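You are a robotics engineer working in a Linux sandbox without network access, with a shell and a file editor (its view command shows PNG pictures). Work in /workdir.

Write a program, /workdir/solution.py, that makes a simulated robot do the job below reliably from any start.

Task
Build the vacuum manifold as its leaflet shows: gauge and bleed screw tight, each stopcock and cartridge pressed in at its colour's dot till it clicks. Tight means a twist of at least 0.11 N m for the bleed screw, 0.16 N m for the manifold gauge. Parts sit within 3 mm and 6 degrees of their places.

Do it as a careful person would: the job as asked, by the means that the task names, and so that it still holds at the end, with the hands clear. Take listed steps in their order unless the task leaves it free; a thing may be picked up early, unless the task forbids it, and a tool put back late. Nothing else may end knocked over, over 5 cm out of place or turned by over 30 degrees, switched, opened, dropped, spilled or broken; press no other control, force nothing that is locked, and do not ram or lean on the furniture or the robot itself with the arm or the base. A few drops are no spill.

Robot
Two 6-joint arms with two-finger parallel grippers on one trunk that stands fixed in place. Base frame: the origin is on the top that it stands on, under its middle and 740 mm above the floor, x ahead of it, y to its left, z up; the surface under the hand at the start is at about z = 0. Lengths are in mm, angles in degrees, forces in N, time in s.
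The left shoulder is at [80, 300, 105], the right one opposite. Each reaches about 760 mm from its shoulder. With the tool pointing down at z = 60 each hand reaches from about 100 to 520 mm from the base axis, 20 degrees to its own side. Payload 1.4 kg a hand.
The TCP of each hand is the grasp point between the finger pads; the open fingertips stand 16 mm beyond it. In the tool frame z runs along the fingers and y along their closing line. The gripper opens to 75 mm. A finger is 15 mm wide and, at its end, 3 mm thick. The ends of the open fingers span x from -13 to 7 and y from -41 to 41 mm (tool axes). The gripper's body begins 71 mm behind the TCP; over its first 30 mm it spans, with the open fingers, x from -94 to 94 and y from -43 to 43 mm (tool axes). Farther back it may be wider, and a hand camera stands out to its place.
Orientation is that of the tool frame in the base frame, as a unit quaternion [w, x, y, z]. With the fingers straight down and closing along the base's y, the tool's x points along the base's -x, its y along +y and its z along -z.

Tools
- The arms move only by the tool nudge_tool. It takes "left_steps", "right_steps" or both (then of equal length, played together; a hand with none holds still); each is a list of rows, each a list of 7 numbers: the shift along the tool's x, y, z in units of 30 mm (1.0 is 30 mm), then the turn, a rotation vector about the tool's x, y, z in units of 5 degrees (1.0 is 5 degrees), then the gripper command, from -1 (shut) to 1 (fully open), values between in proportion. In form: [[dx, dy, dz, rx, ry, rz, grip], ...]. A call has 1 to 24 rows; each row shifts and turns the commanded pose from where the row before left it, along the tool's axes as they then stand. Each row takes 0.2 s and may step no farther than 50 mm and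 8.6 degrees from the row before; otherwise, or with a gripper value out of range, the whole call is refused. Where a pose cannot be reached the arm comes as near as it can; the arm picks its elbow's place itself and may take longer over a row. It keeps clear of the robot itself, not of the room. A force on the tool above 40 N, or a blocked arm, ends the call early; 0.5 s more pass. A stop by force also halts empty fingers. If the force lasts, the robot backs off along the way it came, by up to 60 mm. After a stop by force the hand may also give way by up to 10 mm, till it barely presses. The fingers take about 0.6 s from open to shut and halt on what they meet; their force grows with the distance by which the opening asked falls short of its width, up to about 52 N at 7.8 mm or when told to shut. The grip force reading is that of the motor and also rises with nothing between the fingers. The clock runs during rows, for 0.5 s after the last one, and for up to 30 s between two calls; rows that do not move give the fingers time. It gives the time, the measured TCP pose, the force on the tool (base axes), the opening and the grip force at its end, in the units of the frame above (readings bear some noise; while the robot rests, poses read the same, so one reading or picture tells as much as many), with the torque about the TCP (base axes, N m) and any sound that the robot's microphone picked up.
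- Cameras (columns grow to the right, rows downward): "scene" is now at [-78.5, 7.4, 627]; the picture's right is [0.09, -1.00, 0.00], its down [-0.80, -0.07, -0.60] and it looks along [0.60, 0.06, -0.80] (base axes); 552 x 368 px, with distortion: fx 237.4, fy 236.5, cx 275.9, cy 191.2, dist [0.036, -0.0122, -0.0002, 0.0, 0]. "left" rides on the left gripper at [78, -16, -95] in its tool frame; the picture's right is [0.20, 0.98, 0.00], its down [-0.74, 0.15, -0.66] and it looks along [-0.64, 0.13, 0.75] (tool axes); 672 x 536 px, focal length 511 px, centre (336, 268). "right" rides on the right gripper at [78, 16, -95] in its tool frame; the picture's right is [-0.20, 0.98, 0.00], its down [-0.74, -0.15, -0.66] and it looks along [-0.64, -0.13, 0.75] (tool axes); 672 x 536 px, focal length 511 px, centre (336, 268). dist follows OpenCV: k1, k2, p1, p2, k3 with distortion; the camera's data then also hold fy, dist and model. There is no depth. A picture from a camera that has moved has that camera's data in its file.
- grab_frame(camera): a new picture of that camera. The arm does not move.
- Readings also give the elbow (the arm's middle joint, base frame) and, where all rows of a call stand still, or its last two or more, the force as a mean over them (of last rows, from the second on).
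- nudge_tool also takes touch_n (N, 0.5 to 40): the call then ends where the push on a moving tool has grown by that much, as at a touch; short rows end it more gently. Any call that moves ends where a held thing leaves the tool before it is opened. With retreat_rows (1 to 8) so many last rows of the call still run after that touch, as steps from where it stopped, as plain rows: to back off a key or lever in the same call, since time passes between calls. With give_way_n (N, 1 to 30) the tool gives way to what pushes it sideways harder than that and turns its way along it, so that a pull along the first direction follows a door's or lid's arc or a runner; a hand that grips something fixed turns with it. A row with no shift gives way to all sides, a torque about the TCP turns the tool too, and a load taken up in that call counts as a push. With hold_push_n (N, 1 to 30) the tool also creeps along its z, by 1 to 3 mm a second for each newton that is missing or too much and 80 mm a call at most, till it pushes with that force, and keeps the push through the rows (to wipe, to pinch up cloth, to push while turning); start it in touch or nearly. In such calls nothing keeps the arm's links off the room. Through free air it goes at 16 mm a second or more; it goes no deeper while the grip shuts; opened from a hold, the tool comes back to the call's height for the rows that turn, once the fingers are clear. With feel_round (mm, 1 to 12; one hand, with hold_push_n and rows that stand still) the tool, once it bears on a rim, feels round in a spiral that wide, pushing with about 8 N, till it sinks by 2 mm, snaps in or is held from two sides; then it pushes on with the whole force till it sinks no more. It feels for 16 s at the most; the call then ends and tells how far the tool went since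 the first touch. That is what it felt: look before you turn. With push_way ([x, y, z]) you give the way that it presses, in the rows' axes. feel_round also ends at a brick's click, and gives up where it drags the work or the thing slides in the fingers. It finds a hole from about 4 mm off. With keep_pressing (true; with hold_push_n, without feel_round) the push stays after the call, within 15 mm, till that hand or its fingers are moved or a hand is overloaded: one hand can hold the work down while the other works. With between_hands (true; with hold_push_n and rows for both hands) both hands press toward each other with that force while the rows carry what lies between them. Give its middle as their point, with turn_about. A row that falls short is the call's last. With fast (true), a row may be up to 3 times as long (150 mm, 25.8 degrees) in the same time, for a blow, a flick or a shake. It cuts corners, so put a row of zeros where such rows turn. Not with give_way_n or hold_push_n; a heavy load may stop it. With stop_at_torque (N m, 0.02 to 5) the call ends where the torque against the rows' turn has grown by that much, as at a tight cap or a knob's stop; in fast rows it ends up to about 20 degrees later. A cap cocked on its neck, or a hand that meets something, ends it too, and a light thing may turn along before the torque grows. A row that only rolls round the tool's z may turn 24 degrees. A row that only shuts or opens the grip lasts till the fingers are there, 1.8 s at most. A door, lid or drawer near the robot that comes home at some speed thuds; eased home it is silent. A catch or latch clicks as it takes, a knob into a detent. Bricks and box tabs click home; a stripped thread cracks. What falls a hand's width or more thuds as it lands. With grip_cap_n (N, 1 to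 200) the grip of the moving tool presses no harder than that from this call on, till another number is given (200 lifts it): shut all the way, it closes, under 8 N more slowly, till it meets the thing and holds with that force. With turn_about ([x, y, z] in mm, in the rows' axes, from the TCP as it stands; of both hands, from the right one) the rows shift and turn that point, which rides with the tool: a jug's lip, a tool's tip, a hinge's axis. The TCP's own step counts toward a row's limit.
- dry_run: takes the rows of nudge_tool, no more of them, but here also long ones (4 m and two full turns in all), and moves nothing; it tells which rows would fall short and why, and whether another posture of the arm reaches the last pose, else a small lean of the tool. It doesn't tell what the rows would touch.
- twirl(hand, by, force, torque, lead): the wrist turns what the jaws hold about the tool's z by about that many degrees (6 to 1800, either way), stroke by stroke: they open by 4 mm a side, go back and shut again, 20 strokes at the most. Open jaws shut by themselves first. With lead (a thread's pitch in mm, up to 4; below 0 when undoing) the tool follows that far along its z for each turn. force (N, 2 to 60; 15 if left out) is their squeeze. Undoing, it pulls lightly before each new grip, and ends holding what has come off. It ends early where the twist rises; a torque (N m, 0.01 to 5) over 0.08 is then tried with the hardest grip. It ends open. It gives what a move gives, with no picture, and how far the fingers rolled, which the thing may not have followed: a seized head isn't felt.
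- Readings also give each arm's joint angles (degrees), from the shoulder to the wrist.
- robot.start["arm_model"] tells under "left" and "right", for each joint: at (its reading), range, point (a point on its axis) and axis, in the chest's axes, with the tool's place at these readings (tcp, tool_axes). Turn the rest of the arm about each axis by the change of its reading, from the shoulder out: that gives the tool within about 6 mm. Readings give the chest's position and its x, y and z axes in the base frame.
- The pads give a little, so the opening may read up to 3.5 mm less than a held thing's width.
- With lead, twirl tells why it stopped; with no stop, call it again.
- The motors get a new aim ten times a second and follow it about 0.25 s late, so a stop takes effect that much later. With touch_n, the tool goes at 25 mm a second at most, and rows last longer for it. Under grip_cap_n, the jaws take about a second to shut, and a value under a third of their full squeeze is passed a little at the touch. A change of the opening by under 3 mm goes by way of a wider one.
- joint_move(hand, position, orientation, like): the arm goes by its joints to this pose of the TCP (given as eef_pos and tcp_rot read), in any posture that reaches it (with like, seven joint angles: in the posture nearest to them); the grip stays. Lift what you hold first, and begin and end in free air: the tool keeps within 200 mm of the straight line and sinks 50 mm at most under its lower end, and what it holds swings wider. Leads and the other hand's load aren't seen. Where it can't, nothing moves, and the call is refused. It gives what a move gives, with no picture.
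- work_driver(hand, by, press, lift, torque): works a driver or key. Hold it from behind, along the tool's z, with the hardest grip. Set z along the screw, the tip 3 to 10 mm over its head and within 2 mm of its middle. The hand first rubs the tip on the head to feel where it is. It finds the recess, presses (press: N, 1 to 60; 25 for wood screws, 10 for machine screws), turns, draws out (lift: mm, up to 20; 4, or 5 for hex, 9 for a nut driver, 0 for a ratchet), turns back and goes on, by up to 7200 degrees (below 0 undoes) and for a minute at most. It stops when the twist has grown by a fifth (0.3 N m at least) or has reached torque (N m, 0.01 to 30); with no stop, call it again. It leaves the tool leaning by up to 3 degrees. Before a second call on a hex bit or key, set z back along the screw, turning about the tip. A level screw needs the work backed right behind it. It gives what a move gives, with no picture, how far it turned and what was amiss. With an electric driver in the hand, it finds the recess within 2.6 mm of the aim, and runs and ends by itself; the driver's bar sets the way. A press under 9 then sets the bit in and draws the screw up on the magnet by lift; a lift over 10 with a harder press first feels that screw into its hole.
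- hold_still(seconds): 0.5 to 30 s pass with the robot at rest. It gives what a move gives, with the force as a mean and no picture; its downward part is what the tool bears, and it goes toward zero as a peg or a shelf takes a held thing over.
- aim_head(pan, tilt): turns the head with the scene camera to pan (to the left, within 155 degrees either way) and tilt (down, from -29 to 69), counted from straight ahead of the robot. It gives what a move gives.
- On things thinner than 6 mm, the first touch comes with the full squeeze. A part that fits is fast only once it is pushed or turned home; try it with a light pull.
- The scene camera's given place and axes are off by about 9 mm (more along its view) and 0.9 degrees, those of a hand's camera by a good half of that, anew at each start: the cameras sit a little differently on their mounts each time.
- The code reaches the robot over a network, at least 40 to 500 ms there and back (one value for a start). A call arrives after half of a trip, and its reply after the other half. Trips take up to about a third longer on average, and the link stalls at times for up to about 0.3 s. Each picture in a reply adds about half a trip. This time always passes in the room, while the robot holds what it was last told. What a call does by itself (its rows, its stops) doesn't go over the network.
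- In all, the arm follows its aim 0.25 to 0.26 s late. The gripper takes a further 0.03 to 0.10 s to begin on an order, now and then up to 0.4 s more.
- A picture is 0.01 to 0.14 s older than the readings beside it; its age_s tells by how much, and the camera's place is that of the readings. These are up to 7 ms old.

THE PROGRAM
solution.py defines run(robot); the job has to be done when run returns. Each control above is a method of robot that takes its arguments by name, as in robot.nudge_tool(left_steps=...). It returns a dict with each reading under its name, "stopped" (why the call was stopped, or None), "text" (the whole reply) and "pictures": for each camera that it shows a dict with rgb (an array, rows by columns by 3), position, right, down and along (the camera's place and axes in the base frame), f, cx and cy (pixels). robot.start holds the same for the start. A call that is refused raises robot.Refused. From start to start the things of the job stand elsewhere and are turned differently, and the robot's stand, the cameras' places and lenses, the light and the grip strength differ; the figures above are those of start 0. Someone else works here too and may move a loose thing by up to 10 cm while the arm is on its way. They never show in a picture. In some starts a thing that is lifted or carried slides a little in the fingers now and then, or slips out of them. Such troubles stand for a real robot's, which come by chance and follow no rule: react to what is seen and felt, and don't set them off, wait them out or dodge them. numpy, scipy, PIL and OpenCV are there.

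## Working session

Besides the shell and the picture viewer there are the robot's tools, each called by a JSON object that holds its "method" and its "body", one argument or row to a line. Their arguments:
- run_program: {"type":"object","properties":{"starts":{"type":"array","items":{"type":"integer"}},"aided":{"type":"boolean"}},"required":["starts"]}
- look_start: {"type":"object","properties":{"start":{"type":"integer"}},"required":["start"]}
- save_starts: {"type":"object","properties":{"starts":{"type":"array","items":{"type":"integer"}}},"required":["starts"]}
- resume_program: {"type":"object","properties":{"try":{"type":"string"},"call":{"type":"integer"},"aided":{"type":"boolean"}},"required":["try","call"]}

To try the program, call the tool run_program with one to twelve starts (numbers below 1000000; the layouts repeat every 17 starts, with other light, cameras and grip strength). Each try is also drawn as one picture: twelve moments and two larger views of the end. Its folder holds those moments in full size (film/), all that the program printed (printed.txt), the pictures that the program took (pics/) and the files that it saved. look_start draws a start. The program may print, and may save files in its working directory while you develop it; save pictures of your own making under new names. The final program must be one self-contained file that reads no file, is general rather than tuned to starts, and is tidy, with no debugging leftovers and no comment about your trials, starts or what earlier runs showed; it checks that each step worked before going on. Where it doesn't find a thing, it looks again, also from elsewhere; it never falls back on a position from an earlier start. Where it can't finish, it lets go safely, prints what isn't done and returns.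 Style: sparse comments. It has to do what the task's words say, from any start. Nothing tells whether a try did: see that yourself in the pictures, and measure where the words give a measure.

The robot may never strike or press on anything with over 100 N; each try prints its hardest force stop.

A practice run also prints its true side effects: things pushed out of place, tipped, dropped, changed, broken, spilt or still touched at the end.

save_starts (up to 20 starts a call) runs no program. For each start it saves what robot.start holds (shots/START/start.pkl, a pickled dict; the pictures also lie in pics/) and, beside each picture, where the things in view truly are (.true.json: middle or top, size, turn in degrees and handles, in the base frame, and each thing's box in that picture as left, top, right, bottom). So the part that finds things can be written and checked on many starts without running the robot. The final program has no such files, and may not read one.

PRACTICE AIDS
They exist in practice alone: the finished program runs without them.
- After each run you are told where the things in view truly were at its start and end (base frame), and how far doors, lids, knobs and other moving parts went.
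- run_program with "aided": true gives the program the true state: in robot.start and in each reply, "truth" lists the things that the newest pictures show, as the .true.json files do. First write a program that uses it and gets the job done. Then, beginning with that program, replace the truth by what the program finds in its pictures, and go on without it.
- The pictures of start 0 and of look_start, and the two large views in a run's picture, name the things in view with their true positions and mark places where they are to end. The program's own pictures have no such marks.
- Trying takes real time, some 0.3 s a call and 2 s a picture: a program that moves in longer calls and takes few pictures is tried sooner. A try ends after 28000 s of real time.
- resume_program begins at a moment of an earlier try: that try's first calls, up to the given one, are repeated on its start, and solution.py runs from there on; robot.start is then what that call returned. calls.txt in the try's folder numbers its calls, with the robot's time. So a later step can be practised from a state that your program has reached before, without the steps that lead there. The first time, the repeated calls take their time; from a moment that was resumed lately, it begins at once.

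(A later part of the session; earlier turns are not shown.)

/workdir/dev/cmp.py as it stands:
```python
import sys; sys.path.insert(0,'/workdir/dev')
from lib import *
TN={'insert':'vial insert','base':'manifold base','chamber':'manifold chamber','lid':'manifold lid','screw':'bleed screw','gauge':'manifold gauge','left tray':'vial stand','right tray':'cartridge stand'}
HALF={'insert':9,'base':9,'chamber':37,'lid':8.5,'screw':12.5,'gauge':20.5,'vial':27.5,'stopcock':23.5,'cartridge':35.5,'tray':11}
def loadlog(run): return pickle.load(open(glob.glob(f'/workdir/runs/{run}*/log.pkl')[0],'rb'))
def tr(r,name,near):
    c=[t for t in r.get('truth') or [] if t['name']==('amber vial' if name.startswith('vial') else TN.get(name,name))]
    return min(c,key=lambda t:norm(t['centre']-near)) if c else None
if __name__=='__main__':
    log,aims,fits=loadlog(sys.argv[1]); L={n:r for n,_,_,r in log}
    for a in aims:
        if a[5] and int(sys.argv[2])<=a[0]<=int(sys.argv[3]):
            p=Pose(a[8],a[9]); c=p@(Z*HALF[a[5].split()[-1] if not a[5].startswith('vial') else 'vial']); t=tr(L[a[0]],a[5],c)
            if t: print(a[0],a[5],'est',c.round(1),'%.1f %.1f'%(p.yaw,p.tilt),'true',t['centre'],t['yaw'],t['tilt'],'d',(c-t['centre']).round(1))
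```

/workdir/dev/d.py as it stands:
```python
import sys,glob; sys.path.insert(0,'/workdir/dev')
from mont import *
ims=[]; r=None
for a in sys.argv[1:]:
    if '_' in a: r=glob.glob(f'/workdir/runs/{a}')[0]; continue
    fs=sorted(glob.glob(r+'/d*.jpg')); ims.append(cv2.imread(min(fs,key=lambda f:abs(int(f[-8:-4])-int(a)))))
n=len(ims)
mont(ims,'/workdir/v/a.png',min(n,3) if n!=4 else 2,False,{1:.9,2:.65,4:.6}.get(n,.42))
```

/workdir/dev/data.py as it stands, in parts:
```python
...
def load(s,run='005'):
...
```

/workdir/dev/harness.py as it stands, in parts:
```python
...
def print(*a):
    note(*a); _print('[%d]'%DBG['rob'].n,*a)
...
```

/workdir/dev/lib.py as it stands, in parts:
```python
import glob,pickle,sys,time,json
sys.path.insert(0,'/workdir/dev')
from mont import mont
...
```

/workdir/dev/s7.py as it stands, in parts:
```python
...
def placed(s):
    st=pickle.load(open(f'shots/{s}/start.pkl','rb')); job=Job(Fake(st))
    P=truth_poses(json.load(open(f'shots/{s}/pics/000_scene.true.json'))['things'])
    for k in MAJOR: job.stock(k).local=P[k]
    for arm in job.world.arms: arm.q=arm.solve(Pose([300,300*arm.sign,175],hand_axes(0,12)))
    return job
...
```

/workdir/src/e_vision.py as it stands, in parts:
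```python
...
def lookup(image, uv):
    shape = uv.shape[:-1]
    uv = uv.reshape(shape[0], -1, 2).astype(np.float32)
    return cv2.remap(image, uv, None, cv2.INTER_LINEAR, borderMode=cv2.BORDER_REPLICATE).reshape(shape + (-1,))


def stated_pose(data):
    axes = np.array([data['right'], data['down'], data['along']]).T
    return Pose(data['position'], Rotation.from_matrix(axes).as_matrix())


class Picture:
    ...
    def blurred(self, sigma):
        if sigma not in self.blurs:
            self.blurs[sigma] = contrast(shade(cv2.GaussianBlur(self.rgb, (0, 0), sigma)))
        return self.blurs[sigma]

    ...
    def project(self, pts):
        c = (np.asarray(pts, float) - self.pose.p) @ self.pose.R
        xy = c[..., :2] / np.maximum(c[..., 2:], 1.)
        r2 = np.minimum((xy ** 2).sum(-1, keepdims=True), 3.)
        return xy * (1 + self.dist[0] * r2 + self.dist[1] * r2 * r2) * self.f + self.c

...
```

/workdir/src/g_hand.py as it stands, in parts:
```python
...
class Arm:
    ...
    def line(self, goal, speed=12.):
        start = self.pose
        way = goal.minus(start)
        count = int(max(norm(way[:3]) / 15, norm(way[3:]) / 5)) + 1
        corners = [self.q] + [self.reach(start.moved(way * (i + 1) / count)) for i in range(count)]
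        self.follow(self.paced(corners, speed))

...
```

View /workdir/v/a.png

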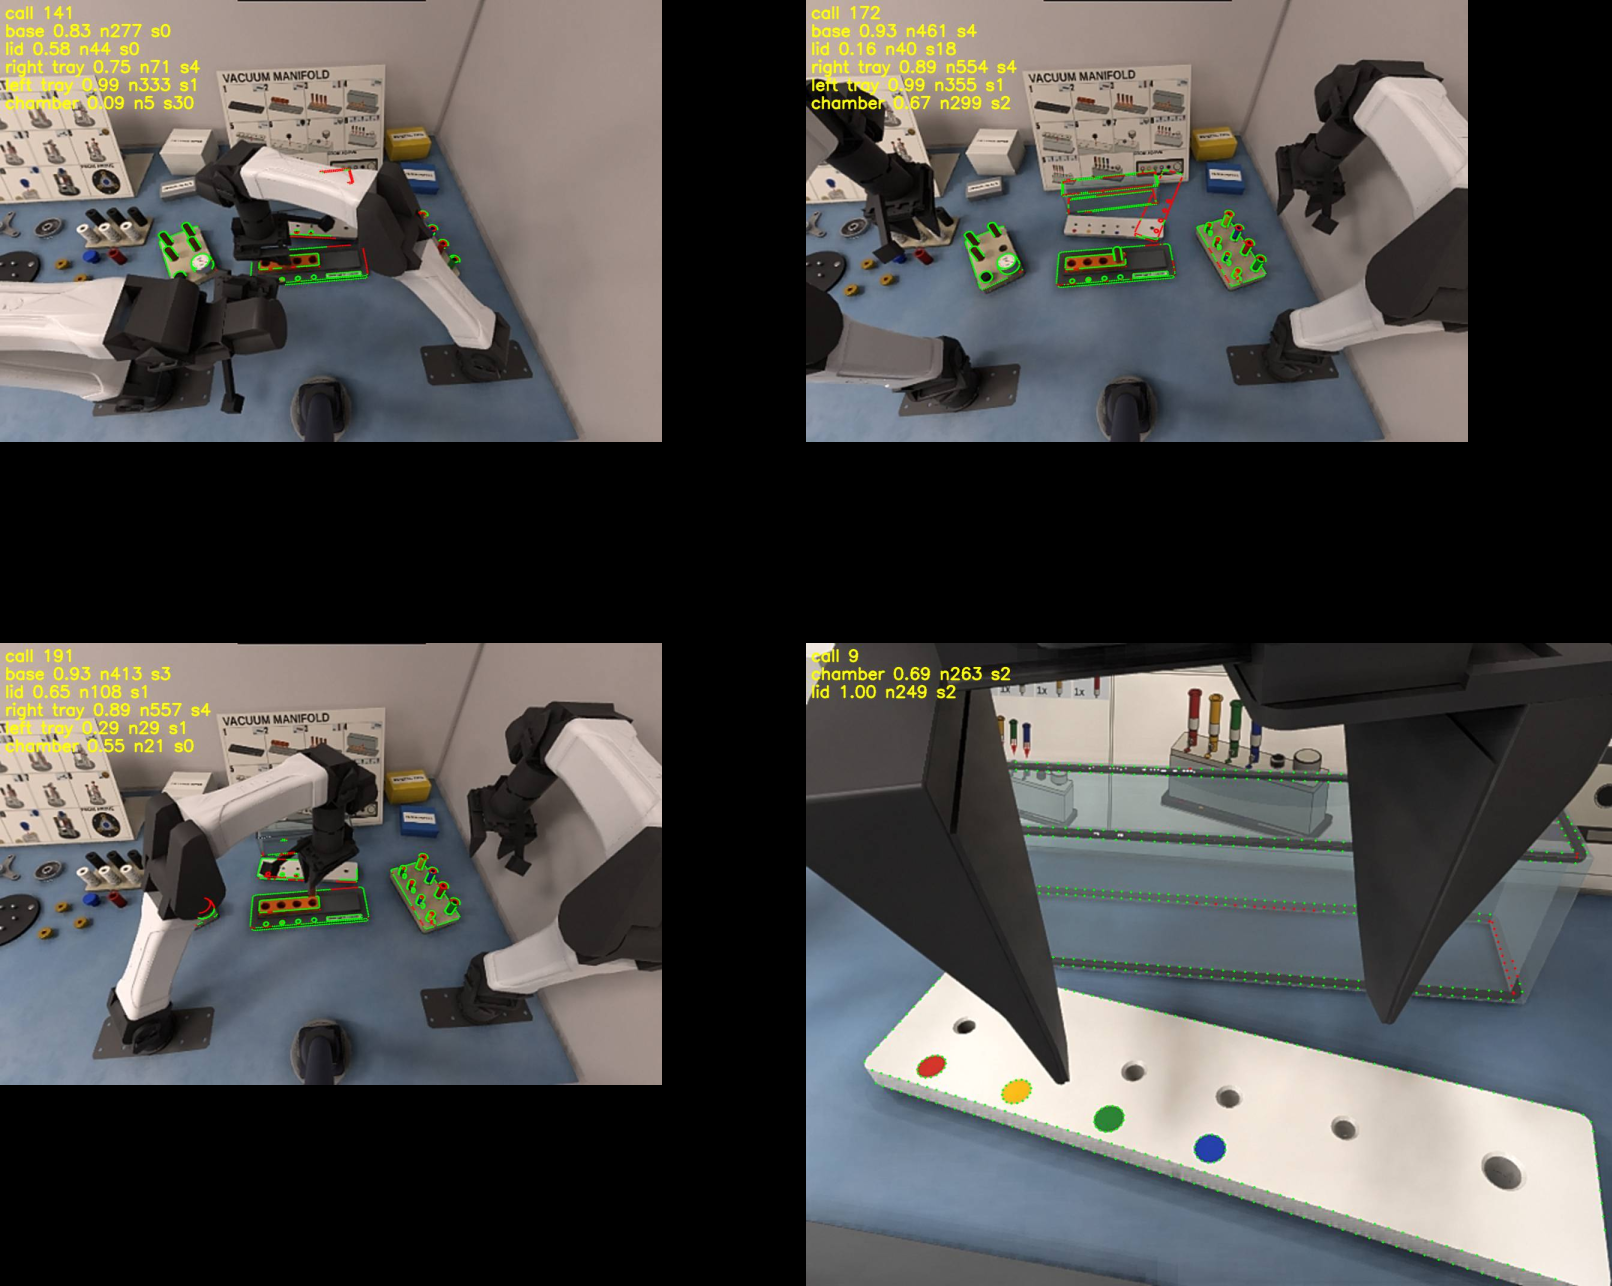

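```bash
cd /workdir; cat dev/mont.py; ls shots/0 shots/0/pics; cat > dev/w1.py <<'E'
import sys; sys.path.insert(0,'/workdir/dev')
from lib import *
ims=[]
for s in range(17):
    st=pickle.load(open(f'shots/{s}/start.pkl','rb')); d=st['pictures']['scene']
    class C: pose=stated_pose(d)
    pic=Picture(d,C)
    ys,xs=np.meshgrid(np.arange(-250,-700,-2.),np.arange(800,-100,-2.))
    a=lookup(pic.rgb,pic.project(np.stack([xs,ys,0*xs],-1))).astype(np.uint8)[:,:,::-1].copy()
    for y in range(-400,-651,-50):
        c=int((-250-y)/2); cv2.line(a,(c,0),(c,12),(0,255,0),1);cv2.line(a,(c,390),(c,450),(0,255,0),1)
    cv2.putText(a,str(s),(5,30),0,.8,(0,255,255),2)
    ims.append(a)
ims.append(ims[0]*0)
cv2.imwrite('v/a.png',np.vstack([np.hstack(ims[i:i+6]) for i in (0,6,12)]))
E
python dev/w1.py
```

```text
import sys,cv2,numpy as np,os
def mont(files,out,cols=3,flip=True,scale=1.0):
    ims=[]
    for f in files:
        a=cv2.imread(f) if isinstance(f,str) else f
        if flip: a=a[::-1,::-1].copy()
        if scale!=1: a=cv2.resize(a,None,fx=scale,fy=scale,interpolation=cv2.INTER_AREA if scale<1 else cv2.INTER_CUBIC)
        if isinstance(f,str): cv2.putText(a,os.path.basename(f)[:-4],(5,18),0,0.55,(0,255,255),1,cv2.LINE_AA)
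        ims.append(a)
    h=max(a.shape[0] for a in ims);w=max(a.shape[1] for a in ims)
    ims=[cv2.copyMakeBorder(a,0,h-a.shape[0],0,w-a.shape[1],0) for a in ims]
    while len(ims)%cols: ims.append(np.zeros_like(ims[0]))
    cv2.imwrite(out,np.vstack([np.hstack(ims[i:i+cols]) for i in range(0,len(ims),cols)]))
if __name__=='__main__':
    mont(sys.argv[4:],sys.argv[1],int(sys.argv[2]),True,float(sys.argv[3]))
shots/0:
pics
start.pkl

shots/0/pics:
000_left.json
000_left.png
000_left.true.json
000_right.json
000_right.png
000_right.true.json
000_scene.json
000_scene.png
000_scene.true.json
```

View /workdir/v/a.png

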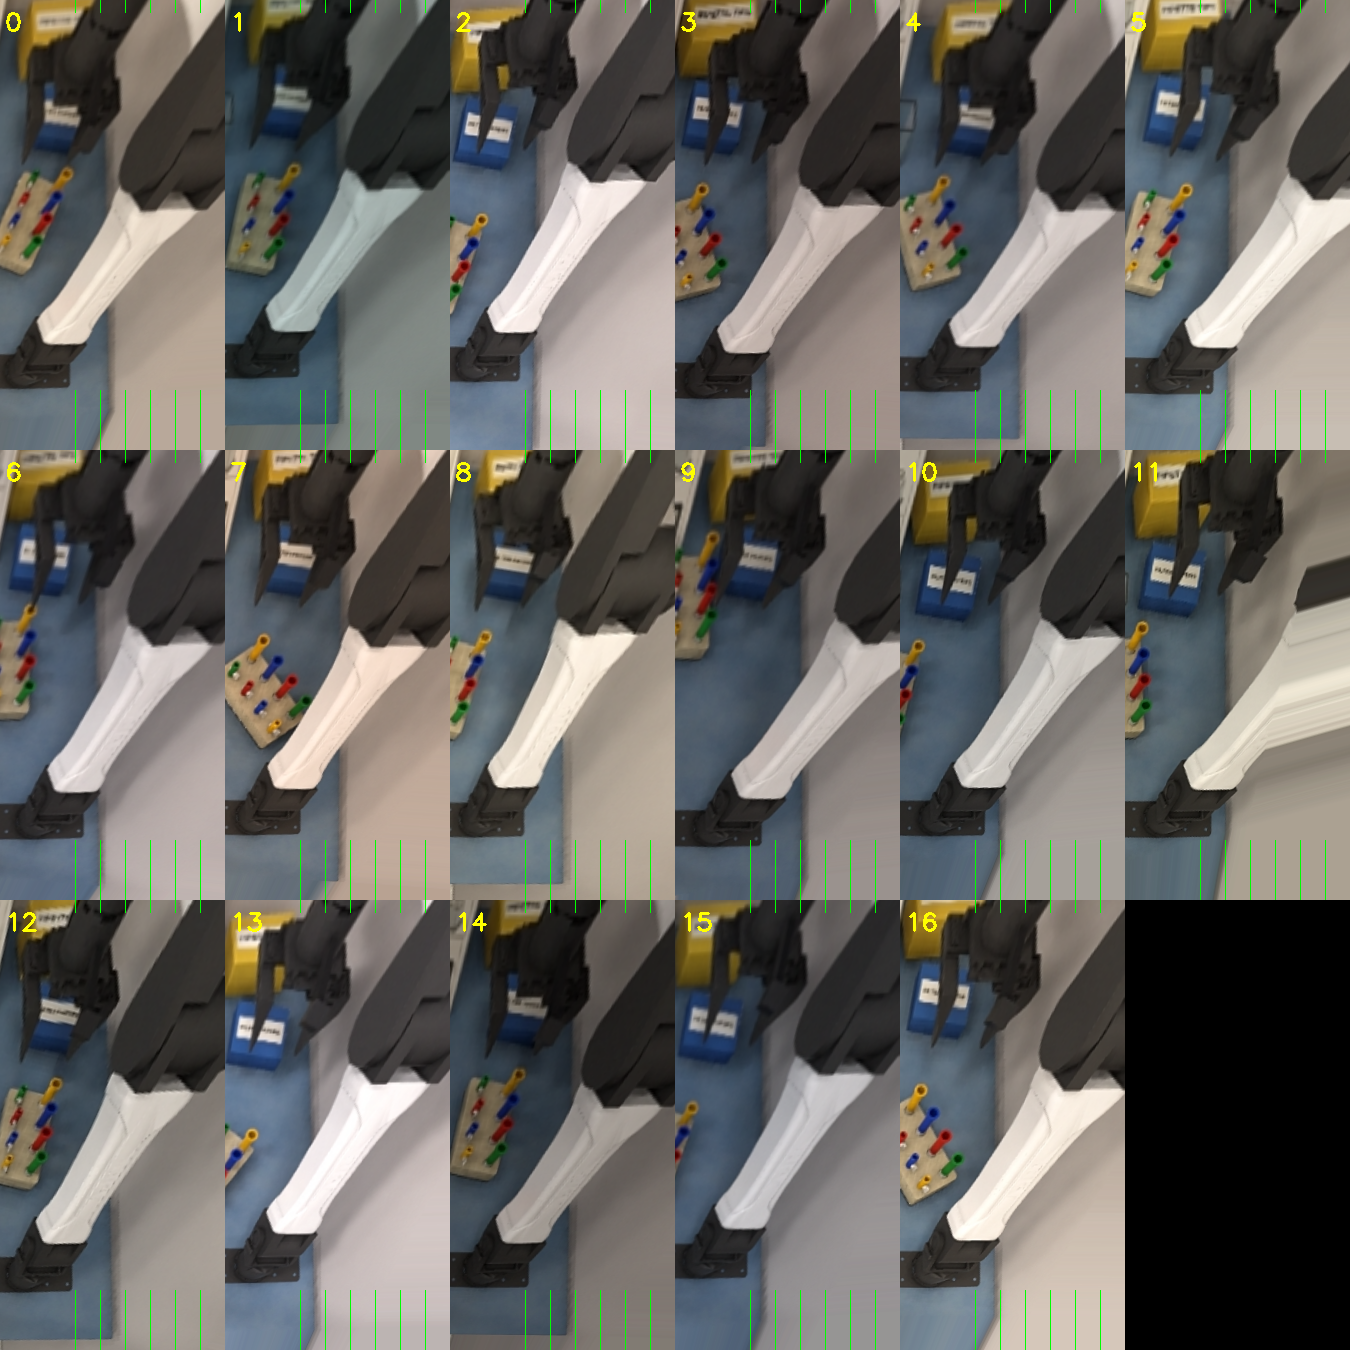

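```bash
cd /workdir; grep -v 'nudge_tool\|joint_move' runs/010_start2/notes.txt | cut -c1-200 | tail -32; python dev/d.py 010_start2 200 213 218 225
```

```text
  [161] pressed 4 [ 0.3  0.3  1.2  0.  -0.1 -0.1] [-0.1, -0.2, 4.0] 
  [165] left at [-1.7 -0.   4.6  0.2 -1.5 -0. ] True
  [165] the vial 4 does not sit in its place; trying again
  [169] plan left cost 15 (-90, 0, 90)
  [175] before grip [ 0.4  0.3 -1.2  0.2 -0.   0. ]
  [178] in hand [ 0.2  1.4 -0.5 -1.2 -0.1  0. ] 16.5
  [187] hover [-0.2 -0.7 21.4 -0.1  0.2 -0.1]
  [188] down [-1.5 -0.1 12.9 -0.2  0.5  0.1] [0.5, -1.0, 0.1] 
  [190] pressed 4 [-0.7 -0.4  2.5 -0.1  0.2  0. ] [0.1, -0.6, 4.8] 
  [194] left at [-0.3 -0.  -0.1 -0.4 -0.1 -0. ] True
== chamber call 194 747s cpu 125
  [195] plan right cost 22 (0, 20, 180)
  [200] pic 200 chamber 0.69 n150 s166 BAD
  [200] the chamber is not where it was; trying again
  [203] plan left cost 23 (0, 20, 0)
  [212] before grip [ 0.3  0.5  0.2 -0.1  0.2 -0.2]
  [215] in hand [ 0.2  0.1  0.5 -0.   0.5 -0.1] 57.9
  [218] pic 218 chamber 0.05 n60 s26 BAD
  [219] the base is not where it was; trying again
  [224] pic 224 lid 0.52 n23 s2 BAD
  [224] the base is not where it was; trying again
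  [229] the base is not where it was; trying again
  [230] Traceback (most recent call last):
  File "solution.py", line 1649, in run
    job.do(step)
    ~~~~~~^^^^^^
  File "solution.py", line 1556, in do
    raise Trouble(f'the {step.part} could not be fitted')
<run_path>.Trouble: the chamber could not be fitted

  [230] ENDED Trouble('the chamber could not be fitted')
== end call 233 941s cpu 174
```

View /workdir/v/a.png

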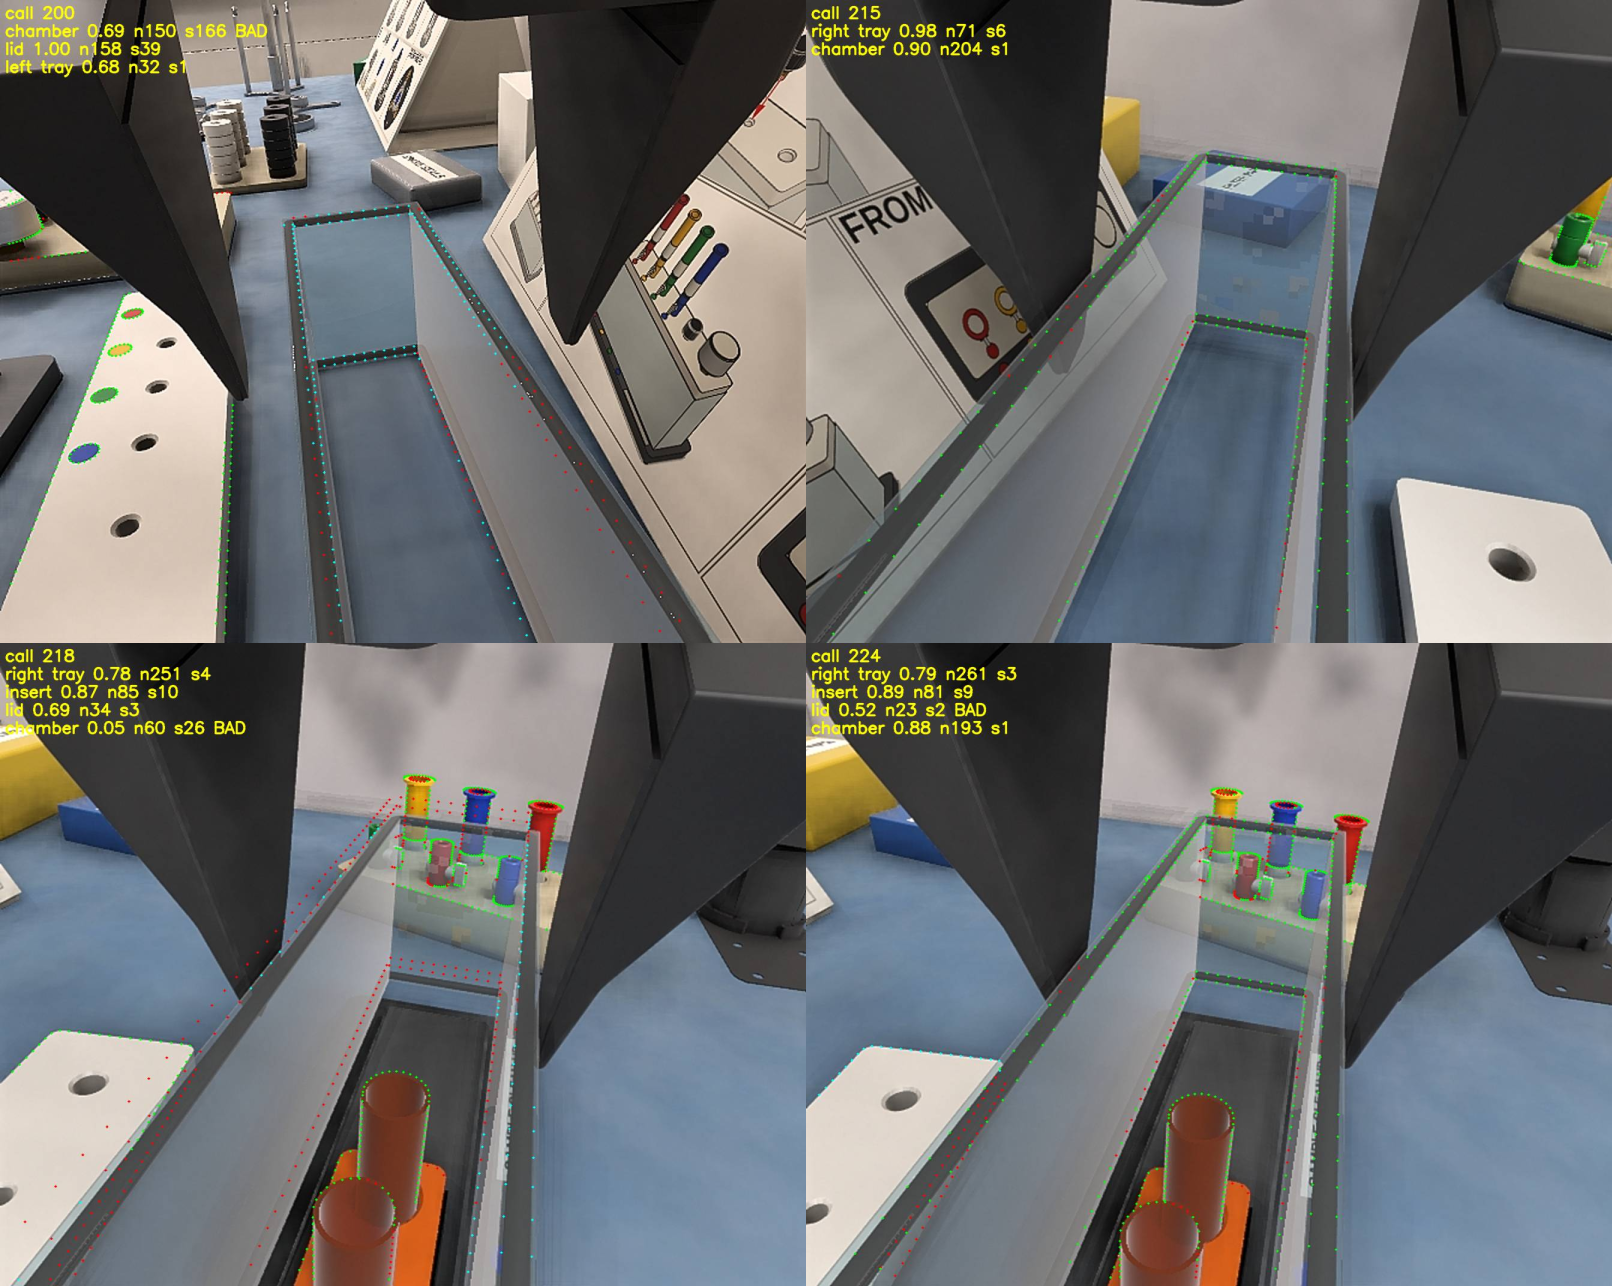

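```bash
cd /workdir; cat > dev/l1.py <<'E'
import sys; sys.path.insert(0,'/workdir/dev')
from cmp import *
rows=[]
for run in ('010_start1','010_start2','010_start3','010_start4','009_start0'):
    log,aims,fits=loadlog(run); L={n:(nm,k,r) for n,nm,k,r in log}
    for side in('left','right'):
        A=[a for a in aims if a[1]==side]; last={}
        for p,a in zip(A,A[1:]):
            if a[5] in('chamber','lid') or a[0] not in L or L[a[0]][2]['stopped'] or abs(a[4][:3]).max()>2.5: continue
            for j in range(6):
                d=a[3][j]-p[3][j]
                if abs(d)>.08 and np.sign(d)==np.sign(a[2][j]-a[3][j]) and L[a[0]][0]=='nudge_tool':
                    s=np.sign(d); lag=(a[2][j]-a[3][j])*s
                    rows.append((j,s,abs(d),lag,last.get((j,s),np.nan),last.get((j,-s),np.nan),np.abs(a[3]-p[3]).max(),int(run[-1])*2+(side=='left')))
                    last[j,s]=lag
R=np.array(rows)
for j in range(6):
  for nm,sel in (('small',R[:,6]<2),('mid',(R[:,6]>2)&(R[:,6]<12)),('big',R[:,6]>12)):
    r=R[(R[:,0]==j)&sel&np.isfinite(R[:,4])&np.isfinite(R[:,5])]
    print(j,nm,len(r),'mean+ %.2f mean- %.2f'%(r[r[:,1]>0,3].mean(),r[r[:,1]<0,3].mean()),'std %.3f'%r[:,3].std(),'vs last same %.3f'%(r[:,3]-r[:,4]).std(),'vs opp %.3f'%(r[:,3]-r[:,5]).std(),'per arm',np.array([np.median(r[r[:,7]==k,3]) if (r[:,7]==k).any() else 0 for k in range(10)]))
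E
python dev/l1.py 2>/dev/null
```

```text
(no output)
```

```bash
cd /workdir; python dev/l1.py 2>&1 | tail; ls runs/009_start0/*.pkl | head -3
```

```text
Traceback (most recent call last):
  File "/workdir/dev/l1.py", line 5, in <module>
    log,aims,fits=loadlog(run); L={n:(nm,k,r) for n,nm,k,r in log}
    ^^^^^^^^^^^^^
ValueError: not enough values to unpack (expected 3, got 2)
runs/009_start0/ck_gauge.pkl
runs/009_start0/ck_over_gauge.pkl
runs/009_start0/ck_over_screw.pkl
```

```bash
cd /workdir; sed -i "s/,'009_start0')/)/" dev/l1.py; python dev/l1.py 2>&1 | tail -18
```

```text
0 small 31 mean+ 0.17 mean- 0.13 std 0.069 vs last same 0.155 vs opp 0.107 per arm [0.   0.   0.   0.12 0.   0.15 0.19 0.13 0.12 0.  ]
0 mid 82 mean+ 0.20 mean- 0.21 std 0.113 vs last same 0.306 vs opp 0.171 per arm [0.   0.   0.   0.2  0.27 0.15 0.29 0.18 0.17 0.  ]
0 big 52 mean+ 0.27 mean- 0.35 std 0.369 vs last same 0.361 vs opp 0.401 per arm [0.   0.   0.22 0.29 0.21 0.17 0.36 0.32 0.27 0.28]
1 small 45 mean+ 0.51 mean- 0.70 std 0.206 vs last same 0.243 vs opp 0.364 per arm [0.   0.   0.   0.54 0.   0.55 0.61 0.66 0.51 0.  ]
1 mid 85 mean+ 0.57 mean- 0.89 std 0.294 vs last same 1.330 vs opp 0.460 per arm [0.   0.   0.38 0.76 0.34 0.65 0.65 0.64 0.73 0.  ]
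1 big 52 mean+ 0.99 mean- 0.46 std 1.615 vs last same 1.690 vs opp 1.622 per arm [0.   0.   0.5  0.46 0.38 0.56 0.68 0.54 0.68 0.63]
2 small 42 mean+ 0.43 mean- 0.38 std 0.244 vs last same 0.360 vs opp 0.400 per arm [0.   0.   0.   0.22 0.   0.41 0.45 0.43 0.25 0.  ]
2 mid 87 mean+ 0.51 mean- 0.62 std 0.301 vs last same 0.851 vs opp 0.471 per arm [0.   0.   0.57 0.69 0.   0.51 0.47 0.58 0.49 0.  ]
2 big 51 mean+ 0.43 mean- 0.95 std 1.243 vs last same 1.464 vs opp 1.254 per arm [0.   0.   0.56 0.59 0.27 0.5  0.52 0.58 0.46 0.54]
3 small 47 mean+ 0.25 mean- 0.31 std 0.183 vs last same 0.283 vs opp 0.270 per arm [0.   0.   0.   0.22 0.   0.28 0.26 0.33 0.2  0.  ]
3 mid 89 mean+ 0.42 mean- 0.41 std 0.276 vs last same 0.721 vs opp 0.392 per arm [0.   0.   0.   0.45 0.18 0.34 0.45 0.37 0.43 0.  ]
3 big 44 mean+ 0.36 mean- 0.76 std 0.960 vs last same 1.073 vs opp 1.015 per arm [0.   0.   0.44 0.42 0.29 0.25 0.35 0.5  0.3  0.33]
4 small 51 mean+ 0.30 mean- 0.24 std 0.122 vs last same 0.155 vs opp 0.184 per arm [0.   0.   0.   0.23 0.   0.25 0.28 0.29 0.28 0.  ]
4 mid 71 mean+ 0.35 mean- 0.30 std 0.167 vs last same 0.615 vs opp 0.240 per arm [0.   0.   0.   0.24 0.36 0.32 0.26 0.29 0.19 0.  ]
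4 big 56 mean+ 0.46 mean- 0.44 std 0.862 vs last same 0.978 vs opp 0.831 per arm [0.   0.   0.26 0.3  0.23 0.18 0.29 0.24 0.33 0.34]
5 small 42 mean+ 0.29 mean- 0.21 std 0.099 vs last same 0.127 vs opp 0.259 per arm [0.   0.   0.   0.29 0.   0.26 0.31 0.2  0.31 0.  ]
5 mid 65 mean+ 0.33 mean- 0.27 std 0.158 vs last same 0.216 vs opp 0.215 per arm [0.   0.   0.   0.46 0.2  0.31 0.23 0.23 0.3  0.  ]
5 big 58 mean+ 0.41 mean- 0.39 std 0.226 vs last same 0.283 vs opp 0.320 per arm [0.   0.   0.52 0.24 0.38 0.41 0.19 0.29 0.48 0.46]
```

```bash
cd /workdir; cat > dev/w2.py <<'E'
import sys; sys.path.insert(0,'/workdir/dev')
from lib import *
def find_wall(pic):
    xs, ys = np.meshgrid(np.arange(0, 500, 8.), np.arange(-370, -560, -2.))
    level = lookup(pic.blurred(.6), pic.project(np.stack([xs, ys, 0 * xs], -1)))
    blue = level[..., 2] - level[..., 0]
    sc=np.clip(blue[:-6] - blue[6:], 0, .3).mean(1)
    return ys[3 + sc.argmax(), 0],sc.max(),np.max(np.where(abs(np.arange(len(sc))-sc.argmax())>8,sc,0))
ims=[]
for s in range(17):
    st=pickle.load(open(f'shots/{s}/start.pkl','rb')); d=st['pictures']['scene']
    class C: pose=stated_pose(d)
    pic=Picture(d,C); w=find_wall(pic)
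    T=json.load(open(f'shots/{s}/pics/000_scene.true.json')); T=T if isinstance(T,list) else T['things']
    g=lambda n:[t['centre'][:2] for t in T if t['name']==n]
    print(s,np.round(w,2),g('vial stand'),g('cartridge stand'),g('manifold chamber'))
    if s in(0,2,3,9,11,13):
        ys,xs=np.meshgrid(w[0]+np.arange(1200,0,-2.),np.arange(800,50,-2.))
        a=lookup(pic.rgb,pic.project(np.stack([xs,ys,0*xs],-1))).astype(np.uint8)[:,:,::-1].copy()
        for y in range(800,1001,50):
            c=int((1200-y)/2); cv2.line(a,(c,340),(c,375),(0,255,0),1)
        for x in (500,550,600): cv2.line(a,(380,(800-x)//2),(400,(800-x)//2),(0,255,0),1)
        cv2.putText(a,str(s),(5,30),0,.8,(0,255,255),2)
        ims.append(a)
cv2.imwrite('v/a.png',np.vstack([np.hstack(ims[i:i+2]) for i in (0,2,4)]))
E
python dev/w2.py
```

```text
0 [-464.      0.17    0.05] [] [] [[515.0, 83.0]]
1 [-474.      0.17    0.05] [] [] [[499.0, -116.0]]
2 [-418.      0.16    0.03] [] [] [[460.0, 10.0]]
3 [-432.      0.16    0.03] [] [] [[504.0, 15.0]]
4 [-486.      0.18    0.03] [] [] [[520.0, -112.0]]
5 [-456.      0.18    0.02] [] [] [[498.0, -30.0]]
6 [-442.      0.15    0.02] [] [] [[502.0, 56.0]]
7 [-478.      0.17    0.03] [] [] [[506.0, 3.0]]
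8 [-474.      0.13    0.04] [] [] [[517.0, -30.0]]
9 [-502.      0.19    0.02] [] [] [[512.0, -43.0]]
10 [-448.      0.18    0.03] [] [] [[459.0, -77.0]]
11 [-448.      0.2     0.03] [] [] [[444.0, -83.0]]
12 [-470.      0.14    0.03] [] [] [[515.0, -19.0]]
13 [-422.      0.17    0.02] [] [] [[473.0, 59.0]]
14 [-488.      0.16    0.05] [] [] [[510.0, 6.0]]
15 [-422.      0.17    0.02] [] [] [[457.0, 30.0]]
16 [-438.      0.18    0.02] [] [] [[495.0, 78.0]]
```

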